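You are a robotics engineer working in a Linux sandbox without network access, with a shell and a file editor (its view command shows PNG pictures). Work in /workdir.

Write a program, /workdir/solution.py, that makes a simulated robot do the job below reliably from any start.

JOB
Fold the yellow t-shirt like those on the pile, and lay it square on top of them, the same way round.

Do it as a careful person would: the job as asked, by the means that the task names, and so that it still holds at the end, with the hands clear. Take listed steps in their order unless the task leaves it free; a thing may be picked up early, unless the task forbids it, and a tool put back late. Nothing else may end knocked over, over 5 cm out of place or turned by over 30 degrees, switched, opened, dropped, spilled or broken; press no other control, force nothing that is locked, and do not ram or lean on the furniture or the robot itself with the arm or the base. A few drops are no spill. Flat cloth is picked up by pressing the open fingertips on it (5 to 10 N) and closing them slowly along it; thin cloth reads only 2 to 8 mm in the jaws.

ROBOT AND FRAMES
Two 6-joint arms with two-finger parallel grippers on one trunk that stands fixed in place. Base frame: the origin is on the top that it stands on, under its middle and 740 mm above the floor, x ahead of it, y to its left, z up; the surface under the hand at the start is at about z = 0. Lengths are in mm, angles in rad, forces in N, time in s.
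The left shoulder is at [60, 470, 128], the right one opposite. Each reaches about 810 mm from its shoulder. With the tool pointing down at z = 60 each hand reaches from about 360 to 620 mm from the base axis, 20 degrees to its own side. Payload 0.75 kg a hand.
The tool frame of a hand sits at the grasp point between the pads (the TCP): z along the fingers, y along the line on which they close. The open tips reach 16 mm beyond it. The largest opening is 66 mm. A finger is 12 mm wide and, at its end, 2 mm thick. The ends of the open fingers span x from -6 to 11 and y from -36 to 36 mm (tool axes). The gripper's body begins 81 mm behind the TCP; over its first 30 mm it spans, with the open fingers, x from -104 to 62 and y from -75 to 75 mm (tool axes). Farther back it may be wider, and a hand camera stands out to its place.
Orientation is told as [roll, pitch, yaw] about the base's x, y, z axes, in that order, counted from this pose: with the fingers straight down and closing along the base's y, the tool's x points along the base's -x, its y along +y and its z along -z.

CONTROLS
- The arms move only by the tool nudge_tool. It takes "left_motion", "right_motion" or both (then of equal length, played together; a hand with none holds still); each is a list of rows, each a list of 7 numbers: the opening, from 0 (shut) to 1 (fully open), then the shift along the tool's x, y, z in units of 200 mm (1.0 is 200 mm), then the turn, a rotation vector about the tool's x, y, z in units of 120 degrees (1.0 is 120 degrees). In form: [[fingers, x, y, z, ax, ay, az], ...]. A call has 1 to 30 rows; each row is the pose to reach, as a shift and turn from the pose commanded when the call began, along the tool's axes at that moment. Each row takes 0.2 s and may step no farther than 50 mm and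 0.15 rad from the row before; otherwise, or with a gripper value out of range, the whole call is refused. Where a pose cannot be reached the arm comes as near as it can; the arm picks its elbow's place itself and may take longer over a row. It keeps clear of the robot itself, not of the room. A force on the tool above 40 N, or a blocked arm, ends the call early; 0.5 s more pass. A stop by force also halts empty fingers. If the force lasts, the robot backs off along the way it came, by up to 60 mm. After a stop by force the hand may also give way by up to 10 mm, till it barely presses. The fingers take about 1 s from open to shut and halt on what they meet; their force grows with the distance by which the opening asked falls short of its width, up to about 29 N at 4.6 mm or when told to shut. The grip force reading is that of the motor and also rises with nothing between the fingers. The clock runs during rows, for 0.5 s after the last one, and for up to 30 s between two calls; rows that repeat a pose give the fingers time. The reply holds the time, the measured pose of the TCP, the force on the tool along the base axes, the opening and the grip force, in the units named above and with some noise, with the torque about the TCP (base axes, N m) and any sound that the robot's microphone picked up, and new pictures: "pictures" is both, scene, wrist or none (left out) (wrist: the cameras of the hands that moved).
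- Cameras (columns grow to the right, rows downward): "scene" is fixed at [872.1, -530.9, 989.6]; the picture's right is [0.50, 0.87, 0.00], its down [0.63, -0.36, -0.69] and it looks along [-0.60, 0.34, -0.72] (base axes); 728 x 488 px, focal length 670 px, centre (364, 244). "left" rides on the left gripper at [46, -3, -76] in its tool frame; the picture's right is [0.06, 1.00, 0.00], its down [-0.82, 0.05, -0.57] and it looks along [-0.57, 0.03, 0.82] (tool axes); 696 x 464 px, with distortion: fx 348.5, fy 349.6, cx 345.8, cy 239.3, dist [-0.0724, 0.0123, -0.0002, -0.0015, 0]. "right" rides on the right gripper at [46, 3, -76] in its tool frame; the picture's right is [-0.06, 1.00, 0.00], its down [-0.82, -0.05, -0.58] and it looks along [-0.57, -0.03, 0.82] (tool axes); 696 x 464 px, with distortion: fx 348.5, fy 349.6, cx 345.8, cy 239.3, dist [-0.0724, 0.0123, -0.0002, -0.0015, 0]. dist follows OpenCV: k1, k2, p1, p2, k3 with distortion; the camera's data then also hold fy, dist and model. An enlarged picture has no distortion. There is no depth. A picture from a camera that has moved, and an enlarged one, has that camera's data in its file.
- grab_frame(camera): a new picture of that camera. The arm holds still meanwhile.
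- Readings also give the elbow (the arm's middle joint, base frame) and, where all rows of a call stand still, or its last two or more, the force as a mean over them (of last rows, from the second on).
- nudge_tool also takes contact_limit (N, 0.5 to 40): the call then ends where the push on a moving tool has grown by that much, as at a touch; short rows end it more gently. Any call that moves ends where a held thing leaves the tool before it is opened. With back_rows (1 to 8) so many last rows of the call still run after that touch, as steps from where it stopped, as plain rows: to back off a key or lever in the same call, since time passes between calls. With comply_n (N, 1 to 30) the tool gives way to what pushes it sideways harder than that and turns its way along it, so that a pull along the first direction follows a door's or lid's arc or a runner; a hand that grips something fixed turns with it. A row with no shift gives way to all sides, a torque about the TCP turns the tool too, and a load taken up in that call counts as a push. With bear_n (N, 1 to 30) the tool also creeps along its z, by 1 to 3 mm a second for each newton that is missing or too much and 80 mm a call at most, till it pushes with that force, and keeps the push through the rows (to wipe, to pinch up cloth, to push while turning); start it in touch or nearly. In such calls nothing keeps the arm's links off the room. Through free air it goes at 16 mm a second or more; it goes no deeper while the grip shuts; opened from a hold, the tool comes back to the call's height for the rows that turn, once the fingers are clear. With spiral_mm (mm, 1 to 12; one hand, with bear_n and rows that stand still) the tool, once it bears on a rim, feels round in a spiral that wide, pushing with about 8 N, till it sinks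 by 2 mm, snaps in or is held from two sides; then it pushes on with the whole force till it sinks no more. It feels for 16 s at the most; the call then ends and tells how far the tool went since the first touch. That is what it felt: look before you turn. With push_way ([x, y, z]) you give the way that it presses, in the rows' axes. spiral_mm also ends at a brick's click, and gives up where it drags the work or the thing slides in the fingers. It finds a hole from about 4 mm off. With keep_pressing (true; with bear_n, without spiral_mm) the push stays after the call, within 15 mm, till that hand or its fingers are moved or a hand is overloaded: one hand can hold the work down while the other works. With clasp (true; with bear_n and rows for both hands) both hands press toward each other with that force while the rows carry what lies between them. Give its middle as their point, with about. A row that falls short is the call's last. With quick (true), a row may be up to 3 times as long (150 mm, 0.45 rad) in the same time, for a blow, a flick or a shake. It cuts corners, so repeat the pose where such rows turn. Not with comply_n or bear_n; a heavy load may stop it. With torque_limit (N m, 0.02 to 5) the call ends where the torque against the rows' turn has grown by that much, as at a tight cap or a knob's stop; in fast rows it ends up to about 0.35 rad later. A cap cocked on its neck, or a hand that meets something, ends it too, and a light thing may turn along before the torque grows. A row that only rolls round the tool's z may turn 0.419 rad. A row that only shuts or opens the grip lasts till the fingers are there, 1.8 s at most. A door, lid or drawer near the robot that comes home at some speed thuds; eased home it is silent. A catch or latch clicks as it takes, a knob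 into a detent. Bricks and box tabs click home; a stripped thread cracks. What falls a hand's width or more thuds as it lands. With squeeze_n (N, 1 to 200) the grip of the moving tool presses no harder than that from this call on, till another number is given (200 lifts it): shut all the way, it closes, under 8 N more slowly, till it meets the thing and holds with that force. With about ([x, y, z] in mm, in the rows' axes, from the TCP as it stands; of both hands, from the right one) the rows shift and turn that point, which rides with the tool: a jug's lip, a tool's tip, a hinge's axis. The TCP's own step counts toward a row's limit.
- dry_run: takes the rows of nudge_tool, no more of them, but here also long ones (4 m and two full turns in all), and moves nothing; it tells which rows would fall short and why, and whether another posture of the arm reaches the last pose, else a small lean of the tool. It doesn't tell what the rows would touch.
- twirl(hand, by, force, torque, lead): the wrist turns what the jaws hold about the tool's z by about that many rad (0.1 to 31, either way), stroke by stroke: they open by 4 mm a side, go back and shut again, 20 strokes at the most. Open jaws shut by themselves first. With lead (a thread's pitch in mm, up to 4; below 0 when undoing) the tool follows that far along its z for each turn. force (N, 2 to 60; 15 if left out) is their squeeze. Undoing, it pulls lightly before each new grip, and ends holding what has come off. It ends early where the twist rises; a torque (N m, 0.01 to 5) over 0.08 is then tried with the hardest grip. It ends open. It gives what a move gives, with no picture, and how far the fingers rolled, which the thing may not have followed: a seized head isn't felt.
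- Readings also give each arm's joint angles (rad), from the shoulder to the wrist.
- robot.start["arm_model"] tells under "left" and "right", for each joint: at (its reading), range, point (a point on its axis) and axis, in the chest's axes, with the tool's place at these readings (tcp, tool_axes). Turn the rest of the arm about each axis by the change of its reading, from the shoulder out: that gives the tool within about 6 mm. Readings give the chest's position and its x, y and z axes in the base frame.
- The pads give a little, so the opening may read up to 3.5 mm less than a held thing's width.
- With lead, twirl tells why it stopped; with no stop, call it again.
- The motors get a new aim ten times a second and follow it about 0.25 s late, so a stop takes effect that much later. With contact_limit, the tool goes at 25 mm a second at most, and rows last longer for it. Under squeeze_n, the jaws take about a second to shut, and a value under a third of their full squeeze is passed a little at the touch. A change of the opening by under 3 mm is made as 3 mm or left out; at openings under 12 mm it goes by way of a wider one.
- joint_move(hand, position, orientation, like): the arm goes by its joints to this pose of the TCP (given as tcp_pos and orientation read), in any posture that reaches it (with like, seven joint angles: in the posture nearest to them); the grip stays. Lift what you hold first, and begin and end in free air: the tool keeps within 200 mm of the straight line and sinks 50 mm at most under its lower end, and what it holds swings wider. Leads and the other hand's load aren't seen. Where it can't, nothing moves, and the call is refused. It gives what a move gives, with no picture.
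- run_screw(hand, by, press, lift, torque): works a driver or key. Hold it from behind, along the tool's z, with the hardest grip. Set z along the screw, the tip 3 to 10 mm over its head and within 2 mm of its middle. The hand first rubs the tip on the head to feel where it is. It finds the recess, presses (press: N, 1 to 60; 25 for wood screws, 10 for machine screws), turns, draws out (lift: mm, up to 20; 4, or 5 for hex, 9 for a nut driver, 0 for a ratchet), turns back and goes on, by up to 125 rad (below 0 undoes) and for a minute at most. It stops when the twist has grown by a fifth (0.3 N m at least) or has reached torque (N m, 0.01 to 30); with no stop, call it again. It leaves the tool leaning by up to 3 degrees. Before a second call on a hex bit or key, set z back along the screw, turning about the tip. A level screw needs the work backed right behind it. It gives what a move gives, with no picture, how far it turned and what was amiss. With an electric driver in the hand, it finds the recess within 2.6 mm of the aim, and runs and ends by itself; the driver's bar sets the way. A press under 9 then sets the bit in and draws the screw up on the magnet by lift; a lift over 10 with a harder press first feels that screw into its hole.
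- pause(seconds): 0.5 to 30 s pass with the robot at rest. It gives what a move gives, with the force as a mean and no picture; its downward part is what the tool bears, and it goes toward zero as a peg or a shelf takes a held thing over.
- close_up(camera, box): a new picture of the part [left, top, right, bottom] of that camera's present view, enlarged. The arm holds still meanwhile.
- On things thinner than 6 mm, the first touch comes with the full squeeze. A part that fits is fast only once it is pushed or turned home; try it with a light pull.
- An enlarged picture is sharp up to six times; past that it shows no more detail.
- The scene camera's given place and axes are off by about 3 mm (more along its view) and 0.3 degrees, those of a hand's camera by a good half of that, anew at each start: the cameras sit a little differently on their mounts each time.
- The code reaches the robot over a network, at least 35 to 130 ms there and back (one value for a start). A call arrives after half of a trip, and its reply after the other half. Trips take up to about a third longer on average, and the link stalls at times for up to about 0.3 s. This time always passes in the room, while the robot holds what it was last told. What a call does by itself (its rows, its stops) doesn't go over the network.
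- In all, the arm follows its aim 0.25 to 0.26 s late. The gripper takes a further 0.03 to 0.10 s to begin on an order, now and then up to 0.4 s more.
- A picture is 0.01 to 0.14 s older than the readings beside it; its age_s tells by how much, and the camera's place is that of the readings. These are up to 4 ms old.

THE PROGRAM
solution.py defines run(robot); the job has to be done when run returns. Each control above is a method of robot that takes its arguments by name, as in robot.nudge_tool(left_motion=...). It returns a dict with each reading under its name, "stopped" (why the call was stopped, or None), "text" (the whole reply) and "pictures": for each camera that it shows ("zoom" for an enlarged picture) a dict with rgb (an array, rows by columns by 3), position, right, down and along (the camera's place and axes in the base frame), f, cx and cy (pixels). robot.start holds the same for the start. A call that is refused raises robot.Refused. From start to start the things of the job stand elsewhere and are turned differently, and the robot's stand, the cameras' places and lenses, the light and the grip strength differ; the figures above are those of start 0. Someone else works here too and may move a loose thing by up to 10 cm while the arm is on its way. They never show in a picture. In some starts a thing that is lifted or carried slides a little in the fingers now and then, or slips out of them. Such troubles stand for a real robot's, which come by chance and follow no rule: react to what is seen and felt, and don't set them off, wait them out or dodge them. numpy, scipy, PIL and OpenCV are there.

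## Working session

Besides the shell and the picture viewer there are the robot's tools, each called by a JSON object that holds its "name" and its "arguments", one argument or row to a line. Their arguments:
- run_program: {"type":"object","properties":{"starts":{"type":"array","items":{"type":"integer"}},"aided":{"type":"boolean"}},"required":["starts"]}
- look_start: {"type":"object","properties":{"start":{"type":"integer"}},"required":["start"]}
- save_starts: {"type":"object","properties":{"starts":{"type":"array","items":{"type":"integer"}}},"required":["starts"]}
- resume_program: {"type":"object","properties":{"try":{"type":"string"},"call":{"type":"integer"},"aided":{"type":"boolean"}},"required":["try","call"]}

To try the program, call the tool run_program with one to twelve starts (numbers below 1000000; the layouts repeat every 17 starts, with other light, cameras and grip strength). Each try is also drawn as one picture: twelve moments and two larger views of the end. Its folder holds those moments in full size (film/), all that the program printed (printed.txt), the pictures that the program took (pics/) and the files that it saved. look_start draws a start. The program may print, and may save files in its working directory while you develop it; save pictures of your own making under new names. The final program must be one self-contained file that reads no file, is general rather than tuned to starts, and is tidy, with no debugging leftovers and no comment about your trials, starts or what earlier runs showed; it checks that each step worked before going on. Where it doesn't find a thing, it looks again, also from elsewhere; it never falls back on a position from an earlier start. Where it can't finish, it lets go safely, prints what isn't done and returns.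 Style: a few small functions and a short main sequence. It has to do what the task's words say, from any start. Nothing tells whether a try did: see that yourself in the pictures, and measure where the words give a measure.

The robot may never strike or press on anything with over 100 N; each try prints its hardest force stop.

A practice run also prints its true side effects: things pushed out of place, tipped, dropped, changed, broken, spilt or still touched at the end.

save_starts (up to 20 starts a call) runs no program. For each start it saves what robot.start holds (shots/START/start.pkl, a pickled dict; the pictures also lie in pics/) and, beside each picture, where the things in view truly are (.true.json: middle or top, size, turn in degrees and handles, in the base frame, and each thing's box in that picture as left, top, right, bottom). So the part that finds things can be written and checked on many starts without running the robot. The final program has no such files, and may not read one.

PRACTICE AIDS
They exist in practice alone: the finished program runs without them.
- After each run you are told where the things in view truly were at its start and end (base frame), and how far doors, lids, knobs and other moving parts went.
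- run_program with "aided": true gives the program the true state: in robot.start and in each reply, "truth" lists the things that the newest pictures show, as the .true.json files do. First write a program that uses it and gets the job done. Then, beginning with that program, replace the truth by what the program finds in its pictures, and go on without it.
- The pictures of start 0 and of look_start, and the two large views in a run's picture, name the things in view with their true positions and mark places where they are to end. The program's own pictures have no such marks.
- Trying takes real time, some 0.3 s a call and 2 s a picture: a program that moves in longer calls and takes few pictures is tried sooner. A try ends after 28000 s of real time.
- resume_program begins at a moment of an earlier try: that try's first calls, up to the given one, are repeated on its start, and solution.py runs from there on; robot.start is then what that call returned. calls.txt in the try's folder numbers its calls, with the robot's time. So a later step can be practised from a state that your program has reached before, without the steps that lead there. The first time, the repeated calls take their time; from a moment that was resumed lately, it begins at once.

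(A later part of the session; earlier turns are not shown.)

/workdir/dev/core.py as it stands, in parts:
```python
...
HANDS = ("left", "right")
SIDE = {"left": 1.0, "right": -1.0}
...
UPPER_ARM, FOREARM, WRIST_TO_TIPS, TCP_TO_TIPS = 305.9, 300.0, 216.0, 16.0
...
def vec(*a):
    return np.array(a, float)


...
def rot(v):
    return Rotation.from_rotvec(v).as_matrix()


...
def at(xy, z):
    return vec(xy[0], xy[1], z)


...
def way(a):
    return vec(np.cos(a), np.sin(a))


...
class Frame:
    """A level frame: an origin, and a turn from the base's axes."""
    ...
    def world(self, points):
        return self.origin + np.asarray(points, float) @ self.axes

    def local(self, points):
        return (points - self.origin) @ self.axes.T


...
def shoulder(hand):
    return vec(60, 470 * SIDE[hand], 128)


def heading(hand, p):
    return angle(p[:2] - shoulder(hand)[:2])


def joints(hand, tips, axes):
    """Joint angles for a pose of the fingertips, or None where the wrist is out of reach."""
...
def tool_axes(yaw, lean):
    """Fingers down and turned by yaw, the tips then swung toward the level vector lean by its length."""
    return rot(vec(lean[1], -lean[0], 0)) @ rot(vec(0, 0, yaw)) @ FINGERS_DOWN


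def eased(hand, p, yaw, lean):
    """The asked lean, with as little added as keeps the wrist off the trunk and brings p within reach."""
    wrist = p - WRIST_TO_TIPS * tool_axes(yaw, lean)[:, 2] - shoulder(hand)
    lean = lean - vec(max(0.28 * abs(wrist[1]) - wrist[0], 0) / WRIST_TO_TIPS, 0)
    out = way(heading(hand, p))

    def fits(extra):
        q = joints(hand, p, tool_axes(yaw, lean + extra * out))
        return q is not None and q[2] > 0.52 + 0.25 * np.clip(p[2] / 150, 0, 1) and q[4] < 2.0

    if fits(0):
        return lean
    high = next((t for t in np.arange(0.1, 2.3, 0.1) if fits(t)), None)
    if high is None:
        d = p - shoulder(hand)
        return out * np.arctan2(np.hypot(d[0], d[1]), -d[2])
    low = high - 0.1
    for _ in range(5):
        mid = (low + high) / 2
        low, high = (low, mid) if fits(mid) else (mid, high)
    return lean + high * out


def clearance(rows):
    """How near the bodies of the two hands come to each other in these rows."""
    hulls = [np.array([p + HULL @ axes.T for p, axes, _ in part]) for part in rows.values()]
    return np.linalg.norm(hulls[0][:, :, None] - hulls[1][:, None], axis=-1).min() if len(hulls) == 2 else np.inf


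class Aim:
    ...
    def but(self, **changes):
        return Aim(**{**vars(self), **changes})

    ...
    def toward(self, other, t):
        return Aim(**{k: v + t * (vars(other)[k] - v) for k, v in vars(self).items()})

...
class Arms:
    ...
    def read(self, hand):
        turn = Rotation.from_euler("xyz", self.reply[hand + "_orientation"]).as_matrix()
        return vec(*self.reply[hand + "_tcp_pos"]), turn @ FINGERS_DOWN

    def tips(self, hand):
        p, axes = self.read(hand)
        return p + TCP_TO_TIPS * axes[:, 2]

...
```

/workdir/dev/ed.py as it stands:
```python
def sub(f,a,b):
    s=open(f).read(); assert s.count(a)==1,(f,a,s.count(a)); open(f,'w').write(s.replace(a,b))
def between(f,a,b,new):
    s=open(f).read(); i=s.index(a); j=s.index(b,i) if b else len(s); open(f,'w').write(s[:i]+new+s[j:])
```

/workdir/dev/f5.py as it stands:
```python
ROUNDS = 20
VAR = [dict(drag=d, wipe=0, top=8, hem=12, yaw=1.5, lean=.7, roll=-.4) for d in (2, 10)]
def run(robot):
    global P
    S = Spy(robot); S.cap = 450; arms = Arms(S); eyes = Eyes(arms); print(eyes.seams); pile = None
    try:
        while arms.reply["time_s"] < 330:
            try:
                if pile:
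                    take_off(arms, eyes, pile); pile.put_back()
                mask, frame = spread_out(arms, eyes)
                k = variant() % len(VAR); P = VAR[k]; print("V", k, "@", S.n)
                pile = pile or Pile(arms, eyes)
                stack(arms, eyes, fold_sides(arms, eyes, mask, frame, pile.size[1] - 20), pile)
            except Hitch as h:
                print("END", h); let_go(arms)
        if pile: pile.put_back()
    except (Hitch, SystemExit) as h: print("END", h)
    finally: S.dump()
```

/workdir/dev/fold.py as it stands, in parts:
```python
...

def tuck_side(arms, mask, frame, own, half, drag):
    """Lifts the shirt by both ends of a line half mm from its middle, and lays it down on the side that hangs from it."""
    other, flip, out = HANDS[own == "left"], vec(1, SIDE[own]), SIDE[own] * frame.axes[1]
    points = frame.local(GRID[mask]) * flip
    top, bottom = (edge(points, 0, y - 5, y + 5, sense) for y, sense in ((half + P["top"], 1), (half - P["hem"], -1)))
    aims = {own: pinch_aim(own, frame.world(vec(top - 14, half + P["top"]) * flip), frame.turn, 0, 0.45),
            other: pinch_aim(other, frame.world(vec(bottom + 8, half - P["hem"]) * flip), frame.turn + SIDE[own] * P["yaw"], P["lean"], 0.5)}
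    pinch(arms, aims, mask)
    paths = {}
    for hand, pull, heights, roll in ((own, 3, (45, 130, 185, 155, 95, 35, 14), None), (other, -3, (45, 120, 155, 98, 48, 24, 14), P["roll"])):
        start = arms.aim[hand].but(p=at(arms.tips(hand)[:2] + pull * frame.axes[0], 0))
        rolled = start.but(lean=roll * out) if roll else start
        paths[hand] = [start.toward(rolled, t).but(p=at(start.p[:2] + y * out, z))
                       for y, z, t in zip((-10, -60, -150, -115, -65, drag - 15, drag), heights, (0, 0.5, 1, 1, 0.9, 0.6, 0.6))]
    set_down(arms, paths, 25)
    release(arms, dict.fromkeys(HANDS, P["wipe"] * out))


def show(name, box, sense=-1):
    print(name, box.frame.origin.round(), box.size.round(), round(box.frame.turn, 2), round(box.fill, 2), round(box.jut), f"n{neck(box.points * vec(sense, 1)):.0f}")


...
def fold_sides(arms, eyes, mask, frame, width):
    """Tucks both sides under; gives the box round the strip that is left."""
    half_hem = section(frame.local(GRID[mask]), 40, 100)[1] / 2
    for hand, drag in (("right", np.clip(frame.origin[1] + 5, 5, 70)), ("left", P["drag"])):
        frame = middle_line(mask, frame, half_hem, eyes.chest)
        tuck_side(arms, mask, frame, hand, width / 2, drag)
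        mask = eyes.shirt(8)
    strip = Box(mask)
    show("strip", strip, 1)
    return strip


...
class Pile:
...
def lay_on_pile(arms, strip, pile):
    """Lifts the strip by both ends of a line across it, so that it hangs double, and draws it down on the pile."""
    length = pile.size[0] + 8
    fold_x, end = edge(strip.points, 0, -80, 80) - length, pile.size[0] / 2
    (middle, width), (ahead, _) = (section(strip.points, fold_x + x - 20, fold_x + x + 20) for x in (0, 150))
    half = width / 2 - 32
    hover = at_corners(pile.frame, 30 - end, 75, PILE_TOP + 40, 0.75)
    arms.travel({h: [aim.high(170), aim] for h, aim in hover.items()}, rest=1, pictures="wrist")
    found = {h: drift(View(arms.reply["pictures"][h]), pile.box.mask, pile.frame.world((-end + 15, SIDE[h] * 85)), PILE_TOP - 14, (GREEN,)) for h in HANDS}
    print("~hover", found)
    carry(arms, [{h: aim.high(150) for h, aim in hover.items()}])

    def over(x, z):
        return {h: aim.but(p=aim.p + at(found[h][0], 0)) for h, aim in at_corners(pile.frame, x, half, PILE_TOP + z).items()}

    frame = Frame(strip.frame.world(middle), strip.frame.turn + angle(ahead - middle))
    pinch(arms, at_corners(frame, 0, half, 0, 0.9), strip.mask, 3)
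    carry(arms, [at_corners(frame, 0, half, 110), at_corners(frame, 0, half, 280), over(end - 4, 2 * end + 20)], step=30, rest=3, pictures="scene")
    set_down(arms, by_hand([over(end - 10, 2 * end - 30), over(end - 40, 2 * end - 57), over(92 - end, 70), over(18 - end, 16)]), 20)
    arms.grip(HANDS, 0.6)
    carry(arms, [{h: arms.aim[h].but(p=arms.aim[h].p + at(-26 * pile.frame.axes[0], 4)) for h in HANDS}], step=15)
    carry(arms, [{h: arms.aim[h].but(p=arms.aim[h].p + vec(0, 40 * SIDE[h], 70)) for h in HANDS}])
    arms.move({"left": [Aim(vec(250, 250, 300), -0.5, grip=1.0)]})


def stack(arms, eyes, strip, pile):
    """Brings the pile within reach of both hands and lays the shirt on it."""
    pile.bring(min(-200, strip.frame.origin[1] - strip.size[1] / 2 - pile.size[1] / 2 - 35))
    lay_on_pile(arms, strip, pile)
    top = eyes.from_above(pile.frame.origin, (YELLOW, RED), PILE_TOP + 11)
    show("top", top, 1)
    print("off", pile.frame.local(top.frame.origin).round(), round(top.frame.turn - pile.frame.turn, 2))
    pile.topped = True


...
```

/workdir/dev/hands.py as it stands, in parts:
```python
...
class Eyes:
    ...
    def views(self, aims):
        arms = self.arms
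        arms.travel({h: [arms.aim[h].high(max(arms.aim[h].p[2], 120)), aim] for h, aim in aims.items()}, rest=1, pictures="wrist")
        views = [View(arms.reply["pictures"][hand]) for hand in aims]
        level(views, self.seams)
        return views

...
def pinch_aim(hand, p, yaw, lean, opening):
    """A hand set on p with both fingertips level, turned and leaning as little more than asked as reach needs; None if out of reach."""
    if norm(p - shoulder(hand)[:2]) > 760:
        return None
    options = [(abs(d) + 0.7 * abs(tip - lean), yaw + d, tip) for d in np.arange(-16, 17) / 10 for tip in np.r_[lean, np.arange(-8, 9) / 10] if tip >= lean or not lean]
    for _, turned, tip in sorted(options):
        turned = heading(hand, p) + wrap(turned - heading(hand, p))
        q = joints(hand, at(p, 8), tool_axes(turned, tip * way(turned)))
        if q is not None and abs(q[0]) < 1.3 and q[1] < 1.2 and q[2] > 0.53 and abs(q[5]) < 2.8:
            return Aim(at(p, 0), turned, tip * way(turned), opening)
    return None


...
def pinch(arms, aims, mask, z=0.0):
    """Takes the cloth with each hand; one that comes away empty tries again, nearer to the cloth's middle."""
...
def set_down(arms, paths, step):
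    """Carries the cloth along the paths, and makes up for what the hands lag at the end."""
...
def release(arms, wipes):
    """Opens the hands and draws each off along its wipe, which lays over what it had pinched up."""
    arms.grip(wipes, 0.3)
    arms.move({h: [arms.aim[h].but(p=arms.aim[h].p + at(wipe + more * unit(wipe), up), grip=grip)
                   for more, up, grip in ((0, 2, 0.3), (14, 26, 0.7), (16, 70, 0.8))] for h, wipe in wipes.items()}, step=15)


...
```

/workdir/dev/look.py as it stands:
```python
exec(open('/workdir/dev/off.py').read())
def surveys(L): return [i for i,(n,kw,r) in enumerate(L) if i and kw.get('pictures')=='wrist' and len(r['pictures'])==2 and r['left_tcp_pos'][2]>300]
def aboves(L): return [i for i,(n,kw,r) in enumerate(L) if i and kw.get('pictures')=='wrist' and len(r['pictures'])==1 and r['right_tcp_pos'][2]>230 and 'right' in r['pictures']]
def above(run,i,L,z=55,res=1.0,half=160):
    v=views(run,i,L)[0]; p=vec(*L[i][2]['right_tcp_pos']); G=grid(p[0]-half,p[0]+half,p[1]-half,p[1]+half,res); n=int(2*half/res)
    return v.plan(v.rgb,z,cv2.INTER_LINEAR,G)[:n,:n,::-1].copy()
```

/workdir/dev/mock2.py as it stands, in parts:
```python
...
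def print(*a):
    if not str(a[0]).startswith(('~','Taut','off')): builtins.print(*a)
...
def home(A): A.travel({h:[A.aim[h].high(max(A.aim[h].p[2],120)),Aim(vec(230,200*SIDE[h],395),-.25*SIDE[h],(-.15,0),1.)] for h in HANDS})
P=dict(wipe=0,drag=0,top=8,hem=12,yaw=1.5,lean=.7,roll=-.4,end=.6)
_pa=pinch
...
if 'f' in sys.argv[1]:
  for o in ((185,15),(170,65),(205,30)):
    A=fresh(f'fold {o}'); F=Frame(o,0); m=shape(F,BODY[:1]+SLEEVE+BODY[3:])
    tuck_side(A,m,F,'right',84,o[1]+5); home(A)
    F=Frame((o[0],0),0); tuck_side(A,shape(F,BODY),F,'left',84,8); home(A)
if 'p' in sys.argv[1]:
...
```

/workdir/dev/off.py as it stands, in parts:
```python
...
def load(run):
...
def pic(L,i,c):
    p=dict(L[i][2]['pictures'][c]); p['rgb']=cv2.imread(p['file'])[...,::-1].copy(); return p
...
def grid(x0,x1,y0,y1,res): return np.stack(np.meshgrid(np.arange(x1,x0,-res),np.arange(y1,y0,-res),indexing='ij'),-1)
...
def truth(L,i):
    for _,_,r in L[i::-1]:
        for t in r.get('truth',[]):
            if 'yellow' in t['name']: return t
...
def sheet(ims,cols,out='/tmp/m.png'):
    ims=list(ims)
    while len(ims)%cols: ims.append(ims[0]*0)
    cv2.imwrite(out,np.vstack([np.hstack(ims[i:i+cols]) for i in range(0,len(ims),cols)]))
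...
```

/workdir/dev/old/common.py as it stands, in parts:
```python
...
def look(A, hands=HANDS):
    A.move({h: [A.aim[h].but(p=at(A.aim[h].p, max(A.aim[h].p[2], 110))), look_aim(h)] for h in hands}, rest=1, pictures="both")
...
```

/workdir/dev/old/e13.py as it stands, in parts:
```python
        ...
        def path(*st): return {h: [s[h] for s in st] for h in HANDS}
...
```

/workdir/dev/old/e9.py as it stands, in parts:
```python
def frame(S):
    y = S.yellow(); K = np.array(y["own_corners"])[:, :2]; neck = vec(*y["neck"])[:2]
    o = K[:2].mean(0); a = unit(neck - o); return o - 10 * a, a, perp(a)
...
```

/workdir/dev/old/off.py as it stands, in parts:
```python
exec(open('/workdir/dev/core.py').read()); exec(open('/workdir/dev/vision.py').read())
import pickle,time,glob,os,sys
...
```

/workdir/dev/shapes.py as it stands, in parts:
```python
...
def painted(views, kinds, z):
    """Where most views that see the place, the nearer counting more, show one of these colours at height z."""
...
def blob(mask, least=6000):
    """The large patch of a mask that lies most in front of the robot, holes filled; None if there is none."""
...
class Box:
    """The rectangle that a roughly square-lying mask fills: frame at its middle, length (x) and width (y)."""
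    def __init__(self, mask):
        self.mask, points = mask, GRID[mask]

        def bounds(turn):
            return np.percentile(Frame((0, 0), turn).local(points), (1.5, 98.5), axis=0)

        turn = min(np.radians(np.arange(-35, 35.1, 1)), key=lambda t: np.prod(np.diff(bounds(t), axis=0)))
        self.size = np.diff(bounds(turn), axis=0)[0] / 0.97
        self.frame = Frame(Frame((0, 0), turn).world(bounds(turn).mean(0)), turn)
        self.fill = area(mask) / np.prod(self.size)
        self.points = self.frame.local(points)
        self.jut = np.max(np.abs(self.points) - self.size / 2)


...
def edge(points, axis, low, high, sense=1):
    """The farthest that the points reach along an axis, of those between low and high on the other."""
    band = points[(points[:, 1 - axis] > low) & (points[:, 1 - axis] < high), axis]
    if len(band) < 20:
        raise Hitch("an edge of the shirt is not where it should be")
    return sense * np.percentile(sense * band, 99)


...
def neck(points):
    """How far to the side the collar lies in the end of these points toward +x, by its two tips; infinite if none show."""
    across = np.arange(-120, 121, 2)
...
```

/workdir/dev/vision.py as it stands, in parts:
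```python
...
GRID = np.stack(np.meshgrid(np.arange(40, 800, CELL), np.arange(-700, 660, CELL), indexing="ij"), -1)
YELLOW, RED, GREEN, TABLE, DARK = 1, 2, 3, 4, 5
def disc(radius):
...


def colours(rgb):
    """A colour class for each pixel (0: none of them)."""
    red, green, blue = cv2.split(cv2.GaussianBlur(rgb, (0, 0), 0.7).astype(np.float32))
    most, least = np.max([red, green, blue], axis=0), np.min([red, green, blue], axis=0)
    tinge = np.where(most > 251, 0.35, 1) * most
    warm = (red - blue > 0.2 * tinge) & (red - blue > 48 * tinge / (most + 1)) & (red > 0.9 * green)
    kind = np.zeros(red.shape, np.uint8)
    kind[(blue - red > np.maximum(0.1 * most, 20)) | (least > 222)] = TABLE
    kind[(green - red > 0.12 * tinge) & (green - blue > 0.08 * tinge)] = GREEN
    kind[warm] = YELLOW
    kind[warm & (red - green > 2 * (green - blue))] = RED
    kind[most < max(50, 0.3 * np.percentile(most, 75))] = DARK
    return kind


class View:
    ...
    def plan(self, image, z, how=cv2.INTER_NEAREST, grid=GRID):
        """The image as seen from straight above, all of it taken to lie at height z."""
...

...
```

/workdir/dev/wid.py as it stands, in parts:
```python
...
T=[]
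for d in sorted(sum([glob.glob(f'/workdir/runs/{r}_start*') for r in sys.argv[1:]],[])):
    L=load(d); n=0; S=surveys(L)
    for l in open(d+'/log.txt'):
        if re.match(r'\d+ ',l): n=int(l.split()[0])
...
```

View /tmp/m.png

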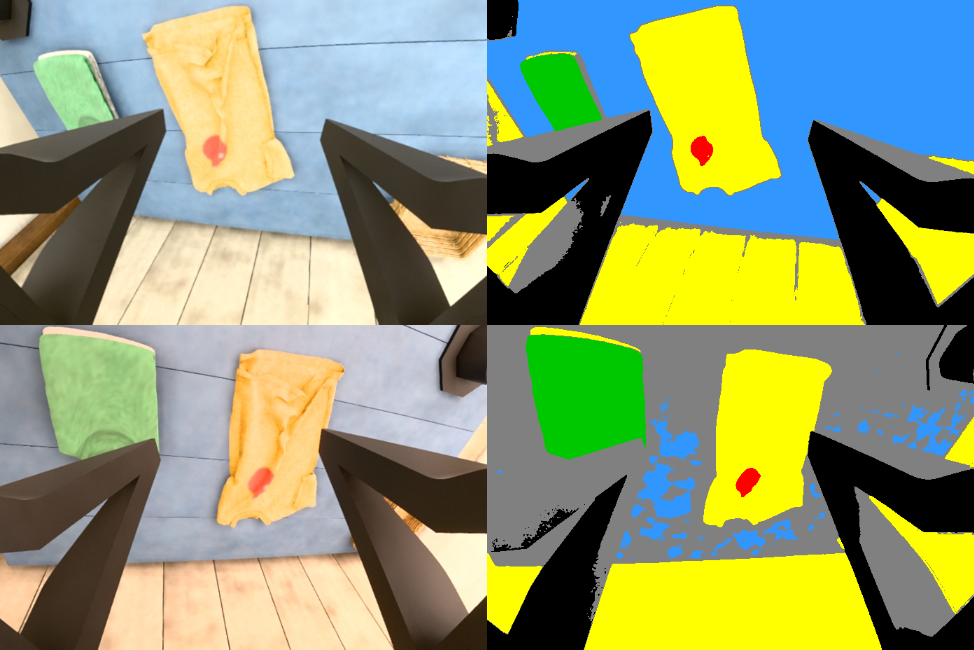

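```bash
cd /workdir/dev; cat > /tmp/w.py <<'E'
exec(open('/workdir/dev/look.py').read())
def table(rgb):
    p=rgb[::4,::4].reshape(-1,3).astype(float)+1; most=p.max(1)
    p=p[(most>0.45*np.percentile(most,75))&(most<252)&(p[:,2]>0.97*p[:,0])&(p[:,2]>0.93*p[:,1])]
    if len(p)<300: return None
    b=p[:,2]/p[:,0]; return np.median(p[b>=np.median(b)],0),len(p)
R=[]
for d in sorted(glob.glob('/workdir/runs/0[34][0-9]_start???')):
    if not os.path.exists(d+'/log.pkl'): continue
    L=load(d); S=surveys(L)
    if not S: continue
    for h in HANDS:
        rgb=pic(L,S[0],h)['rgb']; t=table(rgb); k=colours(rgb)
        if t is None: print(d,h,'none'); continue
        y=np.median(rgb[:200,200:500][k[:200,200:500]==YELLOW],0) if (k[:200,200:500]==YELLOW).any() else vec(0,0,0)
        # steadiness over all pictures of that camera
        o=[table(pic(L,i,h)['rgb']) for i in range(1,len(L),1) if h in L[i][2].get('pictures',{})][:14] if len(R)<16 else []
        sp=np.ptp([x[0][2]/x[0][0] for x in o if x],0) if o else 0
        R.append((d[-3:],h[0],t[0][0]/t[0][1],t[0][2]/t[0][1],t[0][1],y,sp,sum(x is None for x in o)))
R.sort(key=lambda r:r[3]/r[2]); print(len(R))
for r in R[:6]+R[len(R)//2-1:len(R)//2+1]+R[-5:]: print(r[0],r[1],f'{r[2]:.2f} {r[3]:.2f} {r[4]:.0f}',r[5])
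print([(round(float(r[6]),2),r[7]) for r in R if r[6]]); print(np.median([r[2:4] for r in R],0).tolist())
E
python3 /tmp/w.py
```

```text
98
502 r 0.96 1.08 169 [255. 202. 121.]
200 r 0.88 1.16 153 [255. 207.  97.]
502 l 0.82 1.15 195 [255. 239. 153.]
206 l 0.81 1.16 167 [254. 211.  96.]
401 l 0.82 1.18 137 [231. 183.  94.]
303 r 0.83 1.20 138 [219. 176. 100.]
410 r 0.76 1.23 137 [229. 193.  94.]
510 l 0.76 1.23 155 [236. 205. 113.]
210 l 0.72 1.30 128 [236. 202.  91.]
411 r 0.70 1.32 168 [247. 231. 143.]
408 l 0.72 1.37 158 [229. 206. 114.]
210 r 0.70 1.35 132 [223. 197.  88.]
209 r 0.68 1.36 151 [198. 189. 111.]
[(0.09, 0), (0.08, 0), (0.06, 0), (0.12, 0), (0.11, 0), (0.07, 0), (0.12, 0), (0.06, 0), (0.1, 0), (0.12, 0), (0.06, 0), (0.07, 0), (0.08, 0), (0.23, 0), (0.1, 0), (0.11, 0)]
[0.7711309523809524, 1.249280139425627]
```

```bash
cd /workdir/dev; cat > /tmp/e.py <<'E'
from ed import *
sub('vision.py','''def colours(rgb):
    """A colour class for each pixel (0: none of them)."""
    red, green, blue = cv2.split(cv2.GaussianBlur(rgb, (0, 0), 0.7).astype(np.float32))
''','''def balanced(rgb):
    """The picture's channels without the camera's colour cast, which is judged by the blue table."""
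    smooth = cv2.GaussianBlur(rgb, (0, 0), 0.7).astype(np.float32)
    some = smooth[::4, ::4].reshape(-1, 3) + 1
    most = some.max(axis=1)
    some = some[(most > 0.45 * np.percentile(most, 75)) & (most < 252) & (some[:, 2] > 0.97 * some[:, :2].max(axis=1))]
    if len(some) < 600:
        return cv2.split(smooth)
    blueness = some[:, 2] / some[:, 0]
    table = np.median(some[blueness >= np.median(blueness)], axis=0)
    due = np.clip(vec(0.78, 1, 1.24) * table[1], 0.8 * table, 1.2 * table) * min(1, 185 / table[1])
    return [np.interp(smooth[..., c], (0, table[c], 255), (0, due[c], 255)) for c in range(3)]


def colours(rgb):
    """A colour class for each pixel (0: none of them)."""
    red, green, blue = balanced(rgb)
''')
E
cp vision.py /tmp/vision_old.py; PYTHONPATH=. python3 /tmp/e.py; cat > /tmp/w.py <<'E'
exec(open('/workdir/dev/look.py').read())
g=dict(globals()); exec(open('/tmp/vision_old.py').read(),g); old=g['colours']
R=[]; rng=np.random.default_rng(0)
for d in sorted(glob.glob('/workdir/runs/0[34][0-9]_start???'))+glob.glob('/workdir/shots/*'):
    F=[f for f in sorted(glob.glob(d+'/pics/*.png')) if 'scene' not in f]
    for f in rng.choice(F,min(len(F),8 if 'runs' in d else 1),replace=False) if F else []:
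        rgb=cv2.imread(f)[...,::-1].copy(); a,b=old(rgb),colours(rgb)
        R.append((np.mean(((a==YELLOW)!=(b==YELLOW))[:260])+5*np.mean((a==RED)!=(b==RED))+2*np.mean((a==GREEN)!=(b==GREEN)),f))
R.sort(reverse=True); print(len(R),[round(float(r[0]),3) for r in R[::len(R)//12]])
pal=np.array([[128,128,128],[0,255,255],[0,0,255],[0,200,0],[255,150,50],[0,0,0]],np.uint8); ims=[]; seen=set()
for _,f in R+[(0,pic(load('042_start502'),[i for i in aboves(load('042_start502'))][3],'right')['file'])][:0]:
    k=f.split('/')[3]
    if k in seen or len(seen)>=8: continue
    seen.add(k); rgb=cv2.imread(f)[...,::-1].copy(); ims+=[cv2.resize(x,None,fx=.3,fy=.3) for x in (rgb[...,::-1],pal[old(rgb)],pal[colours(rgb)])]
print(seen); sheet(ims,6)
E
rm -f /tmp/m.png; python3 /tmp/w.py
```

```text
449 [0.198, 0.007, 0.004, 0.003, 0.002, 0.002, 0.001, 0.001, 0.001, 0.001, 0.0, 0.0, 0.0]
{'035_start209', '039_start303', '035_start200', '133', '040_start401', '042_start502', '116', '035_start211'}
```

View /tmp/m.png

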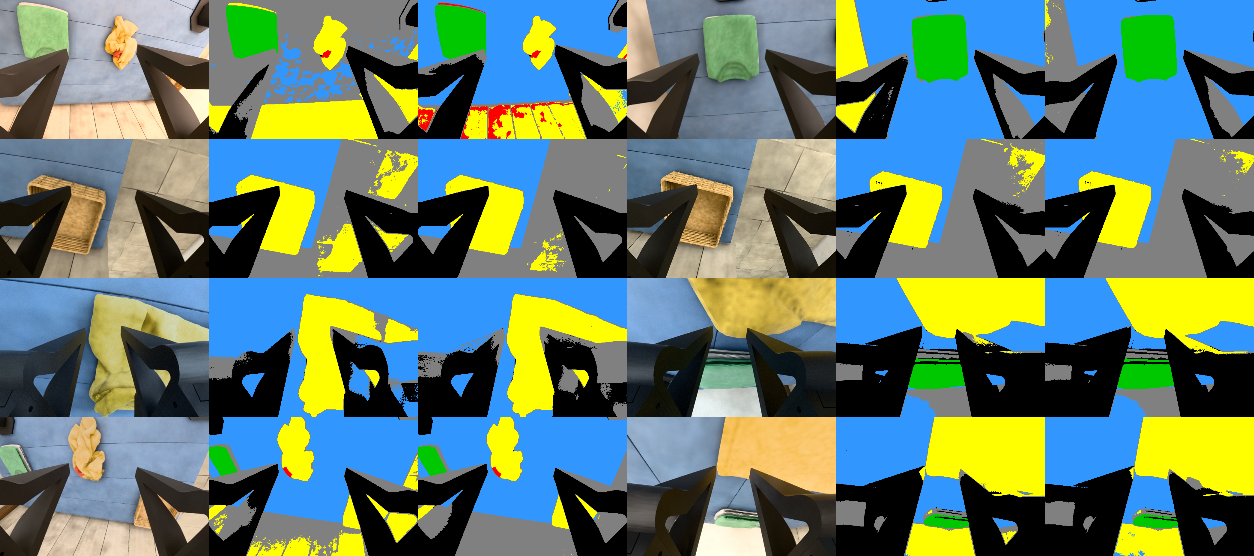

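```bash
cd /workdir/dev; cat > /tmp/e.py <<'E'
from ed import *
sub('vision.py','''    kind[warm] = YELLOW
    kind[warm & (red - green > 2 * (green - blue))] = RED
''','''    reddish = red - green > 2 * (green - blue)
    kind[warm & ~reddish] = YELLOW
    kind[warm & reddish & (red - green > 0.26 * most)] = RED
''')
between('core.py','def eased(','def clearance(','''def stretched(hand, p, yaw, lean):
    """The lean, with as little added outward as brings p within reach."""
    out = way(heading(hand, p))

    def fits(extra):
        q = joints(hand, p, tool_axes(yaw, lean + extra * out))
        return q is not None and q[2] > 0.52 + 0.25 * np.clip(p[2] / 150, 0, 1) and q[4] < 2.0

    if fits(0):
        return lean
    high = next((t for t in np.arange(0.1, 2.3, 0.1) if fits(t)), None)
    if high is None:
        d = p - shoulder(hand)
        return out * np.arctan2(np.hypot(d[0], d[1]), -d[2])
    low = high - 0.1
    for _ in range(5):
        mid = (low + high) / 2
        low, high = (low, mid) if fits(mid) else (mid, high)
    return lean + high * out


def eased(hand, p, yaw, lean):
    """The nearest lean that reaches p, keeps the wrist off the trunk and does not make it flip over."""
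    wrist = p - WRIST_TO_TIPS * tool_axes(yaw, lean)[:, 2] - shoulder(hand)
    lean = lean - vec(max(0.28 * abs(wrist[1]) - wrist[0], 0) / WRIST_TO_TIPS, 0)
    out, across = Frame((0, 0), heading(hand, p)).axes
    q = joints(hand, p, tool_axes(yaw, stretched(hand, p, yaw, (lean @ out) * out)))
    room = 0 if q is None else 1.3 * max(q[4] * np.cos(q[3]), 0)
    return stretched(hand, p, yaw, (lean @ out) * out + np.clip(lean @ across, -room, room) * across)


''')
sub('hands.py','''q[2] > 0.53 and abs(q[5]) < 2.8:''','''q[2] > 0.53 and q[4] * np.cos(q[3]) > 0.3 and abs(q[5]) < 2.8:''')
between('fold.py','def tuck_side(','def show(','''def tuck_side(arms, mask, frame, own, half, drag):
    """Lifts the shirt by both ends of a line half mm from its middle, and lays it down on the side that hangs from it."""
    other, flip, out = HANDS[own == "left"], vec(1, SIDE[own]), SIDE[own] * frame.axes[1]
    points = frame.local(GRID[mask]) * flip
    top, bottom = (edge(points, 0, half - 5, half + 5, sense) for sense in (1, -1))
    pinch(arms, {own: pinch_aim(own, frame.world(vec(top - 14, half) * flip), frame.turn, 0, 0.45),
                 other: pinch_aim(other, frame.world(vec(bottom + 8, half - P["hem"]) * flip), frame.turn + SIDE[own] * 1.5, 0.4, 0.5)}, mask)
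    ways = (-10, drag / 2 - 60, drag - 150, drag - 115, drag - 65, drag - 15, drag)
    paths = {}
    for hand, pull, heights in ((own, 3, (45, 130, 185, 155, 95, 35, 14)), (other, -3, (45, 120, 155, 98, 48, 24, 14))):
        start = arms.aim[hand].but(p=at(arms.tips(hand)[:2] + pull * frame.axes[0], 0))
        rolled = start if hand == own else start.but(lean=-0.6 * out)
        paths[hand] = [start.toward(rolled, roll).but(p=at(start.p[:2] + y * out, z))
                       for y, z, roll in zip(ways, heights, (0, 0.5, 1, 1, 0.9, 0.6, 0.6))]
    set_down(arms, paths, 25)
    release(arms, dict.fromkeys(HANDS, vec(0, 0)))


''')
sub('fold.py','over(18 - end, 16)','over(22 - end, 16)')
sub('fold.py','("left", P["drag"])):','("left", 6)):')
sub('fold.py','pile.size[1] / 2 - 35))','pile.size[1] / 2 - 28))')
sub('f5.py','pile.size[1] - 20','pile.size[1] - 31')
sub('f5.py','''VAR = [dict(drag=d, wipe=0, top=8, hem=12, yaw=1.5, lean=.7, roll=-.4) for d in (2, 10)]''','''VAR = [dict(hem=d) for d in (0, 6)]''')
sub('mock2.py','P=dict(wipe=0,drag=0,top=8,hem=12,yaw=1.5,lean=.7,roll=-.4,end=.6)','P=dict(hem=0)')
sub('mock2.py',"'right',84,","'right',78,")
sub('mock2.py',"'left',84,","'left',78,")
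sub('mock2.py',"((185,15),(170,65),(205,30))","((185,15),(170,65),(205,30),(160,5),(215,70))")
E
PYTHONPATH=. python3 /tmp/e.py; cat mock.py; time python3 mock2.py fpuv 2>&1 | cut -c1-200 | tail -60
```

```text
"""offline kinematic stand-in: integrates rows, warns of limits and clearances"""
def hand_points(p, axes):
    pts = [vec(x, y, z) for x in (-25, 25) for y in (-75, -35, 0, 35, 75) for z in (-81, -111)]
    pts += [vec(x, y, z) for x in (-104, 62) for y in (-25, 0, 25) for z in (-81, -120)] + [vec(0, 0, z) for z in (16, -40, -200)]
    return p + np.array(pts) @ axes.T
class Mock:
    class Refused(Exception): pass
    def __init__(s, start, truth=None):
        s.start = dict(start); s.truth = truth; s.pose = {}; s.grip = {}; s.t = 0; s.n = 0; s.q = {}
        if truth: s.start["truth"] = truth
        for h in HANDS:
            s.pose[h] = (vec(*start[h + "_tcp_pos"]), Rotation.from_euler("xyz", start[h + "_orientation"]).as_matrix() @ FINGERS_DOWN); s.grip[h] = 1.0
    def reply(s):
        r = dict(stopped=None, text="", time_s=s.t, pictures={})
        for h in HANDS:
            p, axes = s.pose[h]
            r.update({h + "_tcp_pos": list(p), h + "_orientation": list(Rotation.from_matrix(axes @ FINGERS_DOWN.T).as_euler("xyz")), h + "_finger_gap": max(3.0, s.grip[h] * 66), h + "_grasp_force": 0, h + "_wrist_force": [0, 0, 0], h + "_mean force": [0, 0, 0]})
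        if s.truth: r["truth"] = s.truth
        return r
    def nudge_tool(s, **kw):
        s.n += 1; base = dict(s.pose); warn = {}
        for i in range(max(len(kw.get(h + "_motion", [])) for h in HANDS)):
            s.t += 0.2
            for h in HANDS:
                if h + "_motion" not in kw: continue
                row = kw[h + "_motion"][i]; p0, a0 = base[h]
                p, axes = p0 + a0 @ vec(*row[1:4]) * 200, a0 @ rot(vec(*row[4:]) * np.radians(120))
                k = 3 if kw.get("quick") else 1
                if np.linalg.norm(p - s.pose[h][0]) > 50 * k or np.linalg.norm(rotvec(s.pose[h][1].T @ axes)) > 0.15 * k: warn.setdefault(h + " STEP", (i, p))
                s.pose[h] = p, axes; s.grip[h] = row[0]; q = joints(h, p + 16 * axes[:, 2], axes)
                if q is None: warn.setdefault(h + " span", (i, p)); continue
                for name, bad in (("q1", abs(q[0]) > 1.33), ("q2", not -1.8 < q[1] < 1.22), ("q5", q[4] > 2.2), ("q6", abs(q[5]) > 3.1),
                                  ("jump", h in s.q and np.abs(q - s.q[h]).max() > 0.6), ("low", hand_points(p, axes)[:-3, 2].min() < 12)):
                    if bad: warn.setdefault(f"{h} {name}", (i, p, np.round(q, 2).tolist()))
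                s.q[h] = q
            a, b = (hand_points(*s.pose[h]) for h in HANDS)
            if np.linalg.norm(a[:, None] - b, axis=2).min() < 35: warn.setdefault("near", (i, s.pose["left"][0], s.pose["right"][0]))
        s.t += 0.6
        for k, v in warn.items(): print("call", s.n, k, *[np.round(x) if isinstance(x, np.ndarray) else x for x in v])
        return s.reply()
-- fold (185, 15)
{'right': ([588.0, -63.0, 0.0], 0.0, [0.5, 0.0]), 'left': ([196.0, -63.0, 0.0], -1.5, [0.03, -0.4])}
{'left': ([588.0, 78.0, 0.0], 0.0, [0.4, 0.0]), 'right': ([196.0, 78.0, 0.0], 1.5, [0.03, 0.4])}
-- fold (170, 65)
{'right': ([572.0, -13.0, 0.0], -0.0, [0.7, -0.0]), 'left': ([182.0, -13.0, 0.0], -1.5, [0.03, -0.4])}
{'left': ([572.0, 78.0, 0.0], 0.0, [0.4, 0.0]), 'right': ([182.0, 78.0, 0.0], 1.6, [-0.01, 0.5])}
-- fold (205, 30)
{'right': ([607.0, -48.0, 0.0], 0.0, [0.7, 0.0]), 'left': ([216.0, -48.0, 0.0], -1.5, [0.03, -0.4])}
{'left': ([608.0, 78.0, 0.0], 0.0, [0.5, 0.0]), 'right': ([216.0, 78.0, 0.0], 1.5, [0.03, 0.4])}
-- fold (160, 5)
{'right': ([562.0, -73.0, 0.0], 0.0, [0.4, 0.0]), 'left': ([172.0, -73.0, 0.0], -1.7, [-0.06, -0.5])}
{'left': ([562.0, 78.0, 0.0], 0.0, [0.3, 0.0]), 'right': ([172.0, 78.0, 0.0], 1.7, [-0.06, 0.5])}
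-- fold (215, 70)
{'right': ([617.0, -8.0, 0.0], 0.2, [0.78, 0.16]), 'left': ([226.0, -8.0, 0.0], -1.5, [0.03, -0.4])}
call 3 right low 2 [606. -10.  -0.] [0.82, 1.14, 0.63, -0.63, 0.78, 0.94]
call 4 right low 0 [606. -10.  -0.] [0.82, 1.14, 0.63, -0.63, 0.78, 0.94]
{'left': ([618.0, 78.0, 0.0], 0.0, [0.6, 0.0]), 'right': ([226.0, 78.0, 0.0], 1.5, [0.03, 0.4])}
-- pile (321, -485)
{'left': ([371.0, 56.0, 0.0], -1.57, [-0.0, -0.75]), 'right': ([371.0, -58.0, 0.0], 1.57, [0.0, 0.42])}
{'right': ([380.0, -158.0, 0.0], 0.0, [0.0, 0.0])}
-- pile (371, -485)
{'left': ([371.0, 56.0, 0.0], -1.57, [-0.0, -0.75]), 'right': ([371.0, -58.0, 0.0], 1.57, [0.0, 0.42])}
{'right': ([430.0, -158.0, 0.0], 0.0, [0.0, 0.0])}
-- pile (371, -335)
{'left': ([371.0, 56.0, 0.0], -1.57, [-0.0, -0.75]), 'right': ([371.0, -58.0, 0.0], 1.57, [0.0, 0.42])}
{'right': ([434.0, -158.0, 0.0], -0.0, [0.0, -0.0])}
-- pile (321, -285)
{'left': ([371.0, 56.0, 0.0], -1.57, [-0.0, -0.75]), 'right': ([371.0, -58.0, 0.0], 1.57, [0.0, 0.42])}
{'right': ([384.0, -158.0, 0.0], -0.0, [0.0, -0.0])}
-- hold (260, -70) (260, -220)
{'left': ([260.0, -70.0, 0.0], -1.57, [-0.0, -0.5]), 'right': ([260.0, -220.0, 0.0], 1.57, [0.0, 0.5])}
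-- hold (380, 130) (330, 0)
{'left': ([380.0, 130.0, 0.0], -1.94, [-0.2, -0.52]), 'right': ([330.0, 0.0, 0.0], 1.2, [0.2, 0.52])}
-- hold (170, 150) (170, -150)
{'left': ([170.0, 150.0, 0.0], -1.57, [0.0, -0.0]), 'right': ([170.0, -150.0, 0.0], 1.57, [0.0, 0.0])}
-- hold (200, -60) (490, -60)
{'left': ([200.0, -60.0, 0.0], 0.0, [-0.1, -0.0]), 'right': ([490.0, -60.0, 0.0], 3.14, [0.1, 0.0])}
-- hold (490, -40) (200, -60)
{'left': ([490.0, -40.0, 0.0], -1.77, [-0.14, -0.69]), 'right': ([200.0, -60.0, 0.0], 0.07, [0.12, 0.01])}
-- hold (610, 150) (610, -150)
{'left': ([610.0, 150.0, 0.0], -1.57, [0.0, -0.5]), 'right': ([610.0, -150.0, 0.0], 1.57, [-0.0, 0.5])}
-- hold (600, 250) (550, -230)
{'left': ([600.0, 250.0, 0.0], -1.67, [-0.0, -0.0]), 'right': ([550.0, -230.0, 0.0], 1.47, [0.0, 0.0])}
-- hold (600, 200) (500, 60)
{'left': ([600.0, 200.0, 0.0], -1.79, [-0.09, -0.38]), 'right': ([500.0, 60.0, 0.0], 0.95, [0.29, 0.41])}
-- swap
{'left': ([560.0, 150.0, 0.0], -1.57, [-0.0, -0.1]), 'right': ([560.0, -150.0, 0.0], 1.57, [-0.0, 0.1])}
call 10 near 2 [469. -62. 158.] [ 203. -108.  162.]
{'left': ([195.0, -79.0, 0.0], -0.0, [-0.1, 0.0]), 'right': ([503.0, -79.0, 0.0], 3.14, [0.1, -0.0])}
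real	0m43.787s
user	0m43.867s
sys	0m0.070s
```

```bash
cd /workdir/dev; cat > /tmp/e.py <<'E'
from ed import *
sub('core.py','return Rotation.from_rotvec(v).as_matrix()','return cv2.Rodrigues(v)[0]')
sub('shapes.py','''        self.jut = np.max(np.abs(self.points) - self.size / 2)
''','''
    def jut(self, axis, sense):
        """How far anything sticks out beyond the run of one side."""
        along, out = self.points[:, 1 - axis], sense * self.points[:, axis]
        half = self.size[1 - axis] / 2 - 15
        return out.max() - np.median([out[np.abs(along - t) < 2].max(initial=0.0) for t in np.arange(-half, half, 4)])
''')
sub('fold.py','round(box.jut)','[round(box.jut(a, s)) for a, s in ((1, 1), (1, -1), (0, -1), (0, 1))]')
E
PYTHONPATH=. python3 /tmp/e.py; cat > topm.py <<'E'
"""topm.py RUN...: tops with their measures"""
exec(open('/workdir/dev/look.py').read())
import re
ims=[]
for d in sorted(sum([glob.glob(f'/workdir/runs/{r}_start*') for r in sys.argv[1:]],[])):
    L=load(d); n=0
    for l in open(d+'/log.txt'):
        if re.match(r'\d+ ',l): n=int(l.split()[0])
        if l.startswith('## top'):
            V=views(d,n,L); v=V[0]; m=blob(painted(V,(YELLOW,RED),53)); b=Box(m); t=truth(L,n)
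            G=b.frame.world(grid(-140,140,-140,140,1.25)); im=v.plan(v.rgb,60,cv2.INTER_LINEAR,G); k=v.plan(v.kind,60,grid=G)
            g=cv2.GaussianBlur(im[...,1].astype(np.float32),(0,0),2); loc=grid(-140,140,-140,140,1.25)
            ok=(cv2.erode((k==YELLOW).astype(np.uint8),disc(8))>0)&(loc[...,0]<b.size[0]/2-60)
            g2=np.where(k==YELLOW,g,np.median(g[ok])).astype(np.float32); dip=cv2.morphologyEx(g2,cv2.MORPH_BLACKHAT,disc(12))/g2
            im=im[...,::-1].copy()
            for j,s in enumerate((f"{d[-3:]} z{t['top_z']:.0f} dip{np.percentile(dip[ok],98)*100:.0f}",f"{b.size[0]:.0f}x{b.size[1]:.0f} f{b.fill:.2f} n{neck(b.points):.0f}",str([round(b.jut(a,s)) for a,s in ((1,1),(1,-1),(0,-1),(0,1))]))):
                cv2.putText(im,s,(3,(11,206,220)[j]),0,.42,(0,0,0),1,cv2.LINE_AA)
            ims.append(im)
sheet(ims,6)
E
rm -f /tmp/m.png; python3 topm.py 040 042
```

```text
(no output)
```

View /tmp/m.png

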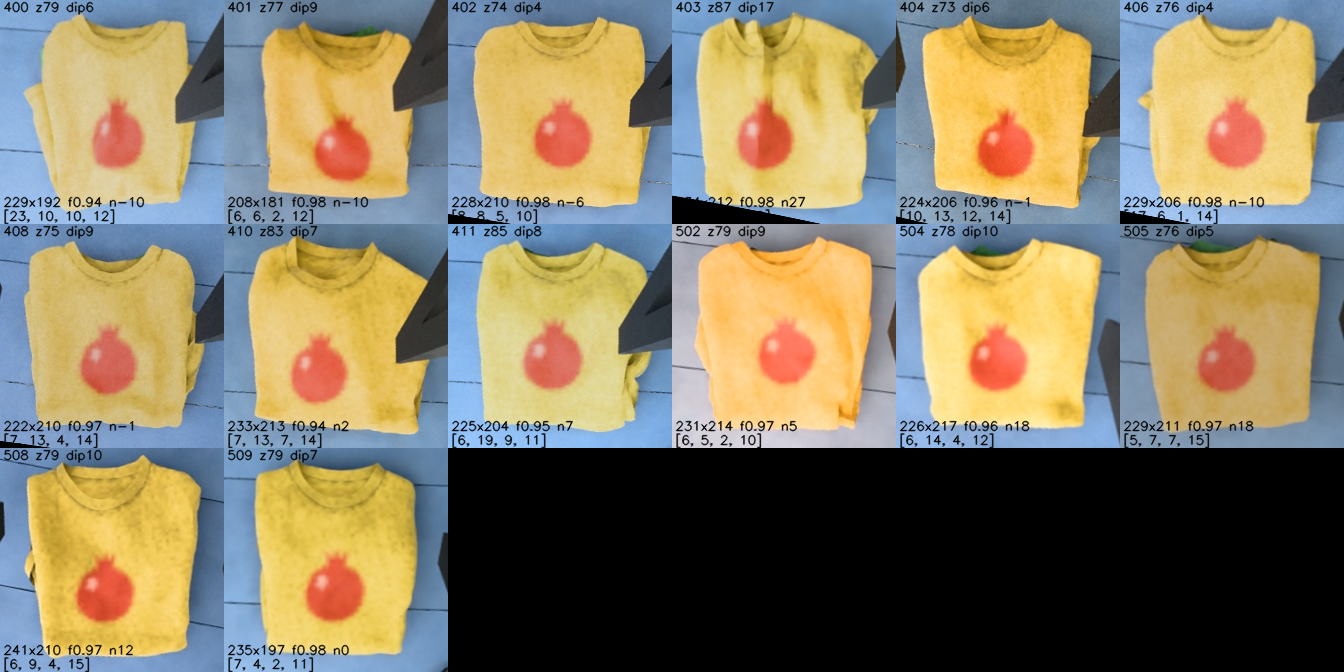

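```bash
cd /workdir/dev; cat > /tmp/w.py <<'E'
exec(open('/workdir/dev/look.py').read())
import re
for d in sorted(glob.glob('/workdir/runs/042_start*')):
    L=load(d); n=0; k=0; topped=False
    for l in open(d+'/log.txt'):
        if re.match(r'\d+ ',l): n=int(l.split()[0])
        if l.startswith('## top'): topped=True
        if l.startswith('## ~pile') and not topped:
            k+=1
            if k not in (1,3): continue
            V=views(d,n,L); b=Box(blob(painted(V,(GREEN,),33))); g=[t for r in L[:n+1] for t in r[2].get('truth',[]) if 'green' in t['name']][-1]; F=Frame(g['centre'][:2],np.radians(g['yaw']+90))
            p=F.local(GRID[b.mask]); print(d[-3:],int(g['centre'][1]),b.size.round(),F.local(b.frame.origin).round(),round(b.frame.turn-F.turn,2),np.percentile(p,(0.2,99.8),axis=0).T.round().tolist(),end=' | ' if k==1 else '')
    print()
E
python3 /tmp/w.py
```

```text
500 -335 [210. 176.] [-4.  5.] 0.02 [[-109.0, 105.0], [-83.0, 96.0]] | 500 -335 [208. 175.] [-4.  6.] -0.02 [[-109.0, 104.0], [-83.0, 96.0]]
501 -485 [208. 175.] [0. 2.] -0.02 [[-105.0, 108.0], [-87.0, 92.0]] | 501 -257 [208. 173.] [0. 3.] 0.0 [[-105.0, 107.0], [-85.0, 91.0]]
502 -335 [208. 175.] [-4.  0.] -0.02 [[-109.0, 105.0], [-89.0, 90.0]] | 502 -228 [210. 176.] [-4. -1.] 0.0 [[-110.0, 105.0], [-90.0, 88.0]]
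503 -435 [208. 175.] [-4.  1.] 0.0 [[-109.0, 102.0], [-86.0, 90.0]] | 
504 -485 [208. 175.] [-7.  4.] 0.02 [[-111.0, 101.0], [-84.0, 94.0]] | 504 -250 [208. 173.] [-7.  8.] -0.03 [[-111.0, 101.0], [-80.0, 96.0]]
505 -485 [211. 177.] [-3.  0.] 0.02 [[-109.0, 106.0], [-89.0, 90.0]] | 505 -229 [210. 176.] [-3. -1.] 0.0 [[-109.0, 106.0], [-89.0, 89.0]]
506 -485 [208. 174.] [-6.  2.] 0.0 [[-111.0, 102.0], [-86.0, 92.0]] | 506 -228 [208. 174.] [-6.  9.] 0.0 [[-111.0, 102.0], [-79.0, 97.0]]
507 -485 [210. 177.] [ 1. -1.] 0.0 [[-105.0, 110.0], [-90.0, 90.0]] | 
508 -335 [209. 176.] [-3. -3.] 0.02 [[-108.0, 106.0], [-91.0, 88.0]] | 508 -230 [210. 175.] [-3. -3.] 0.02 [[-109.0, 105.0], [-91.0, 86.0]]
509 -335 [210. 177.] [-3.  3.] -0.02 [[-109.0, 106.0], [-87.0, 94.0]] | 509 -260 [211. 178.] [-3.  4.] 0.02 [[-109.0, 106.0], [-86.0, 95.0]]
510 -485 [208. 175.] [-4. -1.] 0.02 [[-109.0, 104.0], [-89.0, 88.0]] | 
511 -285 [208. 175.] [-6.  2.] -0.02 [[-111.0, 102.0], [-87.0, 90.0]] | 
```

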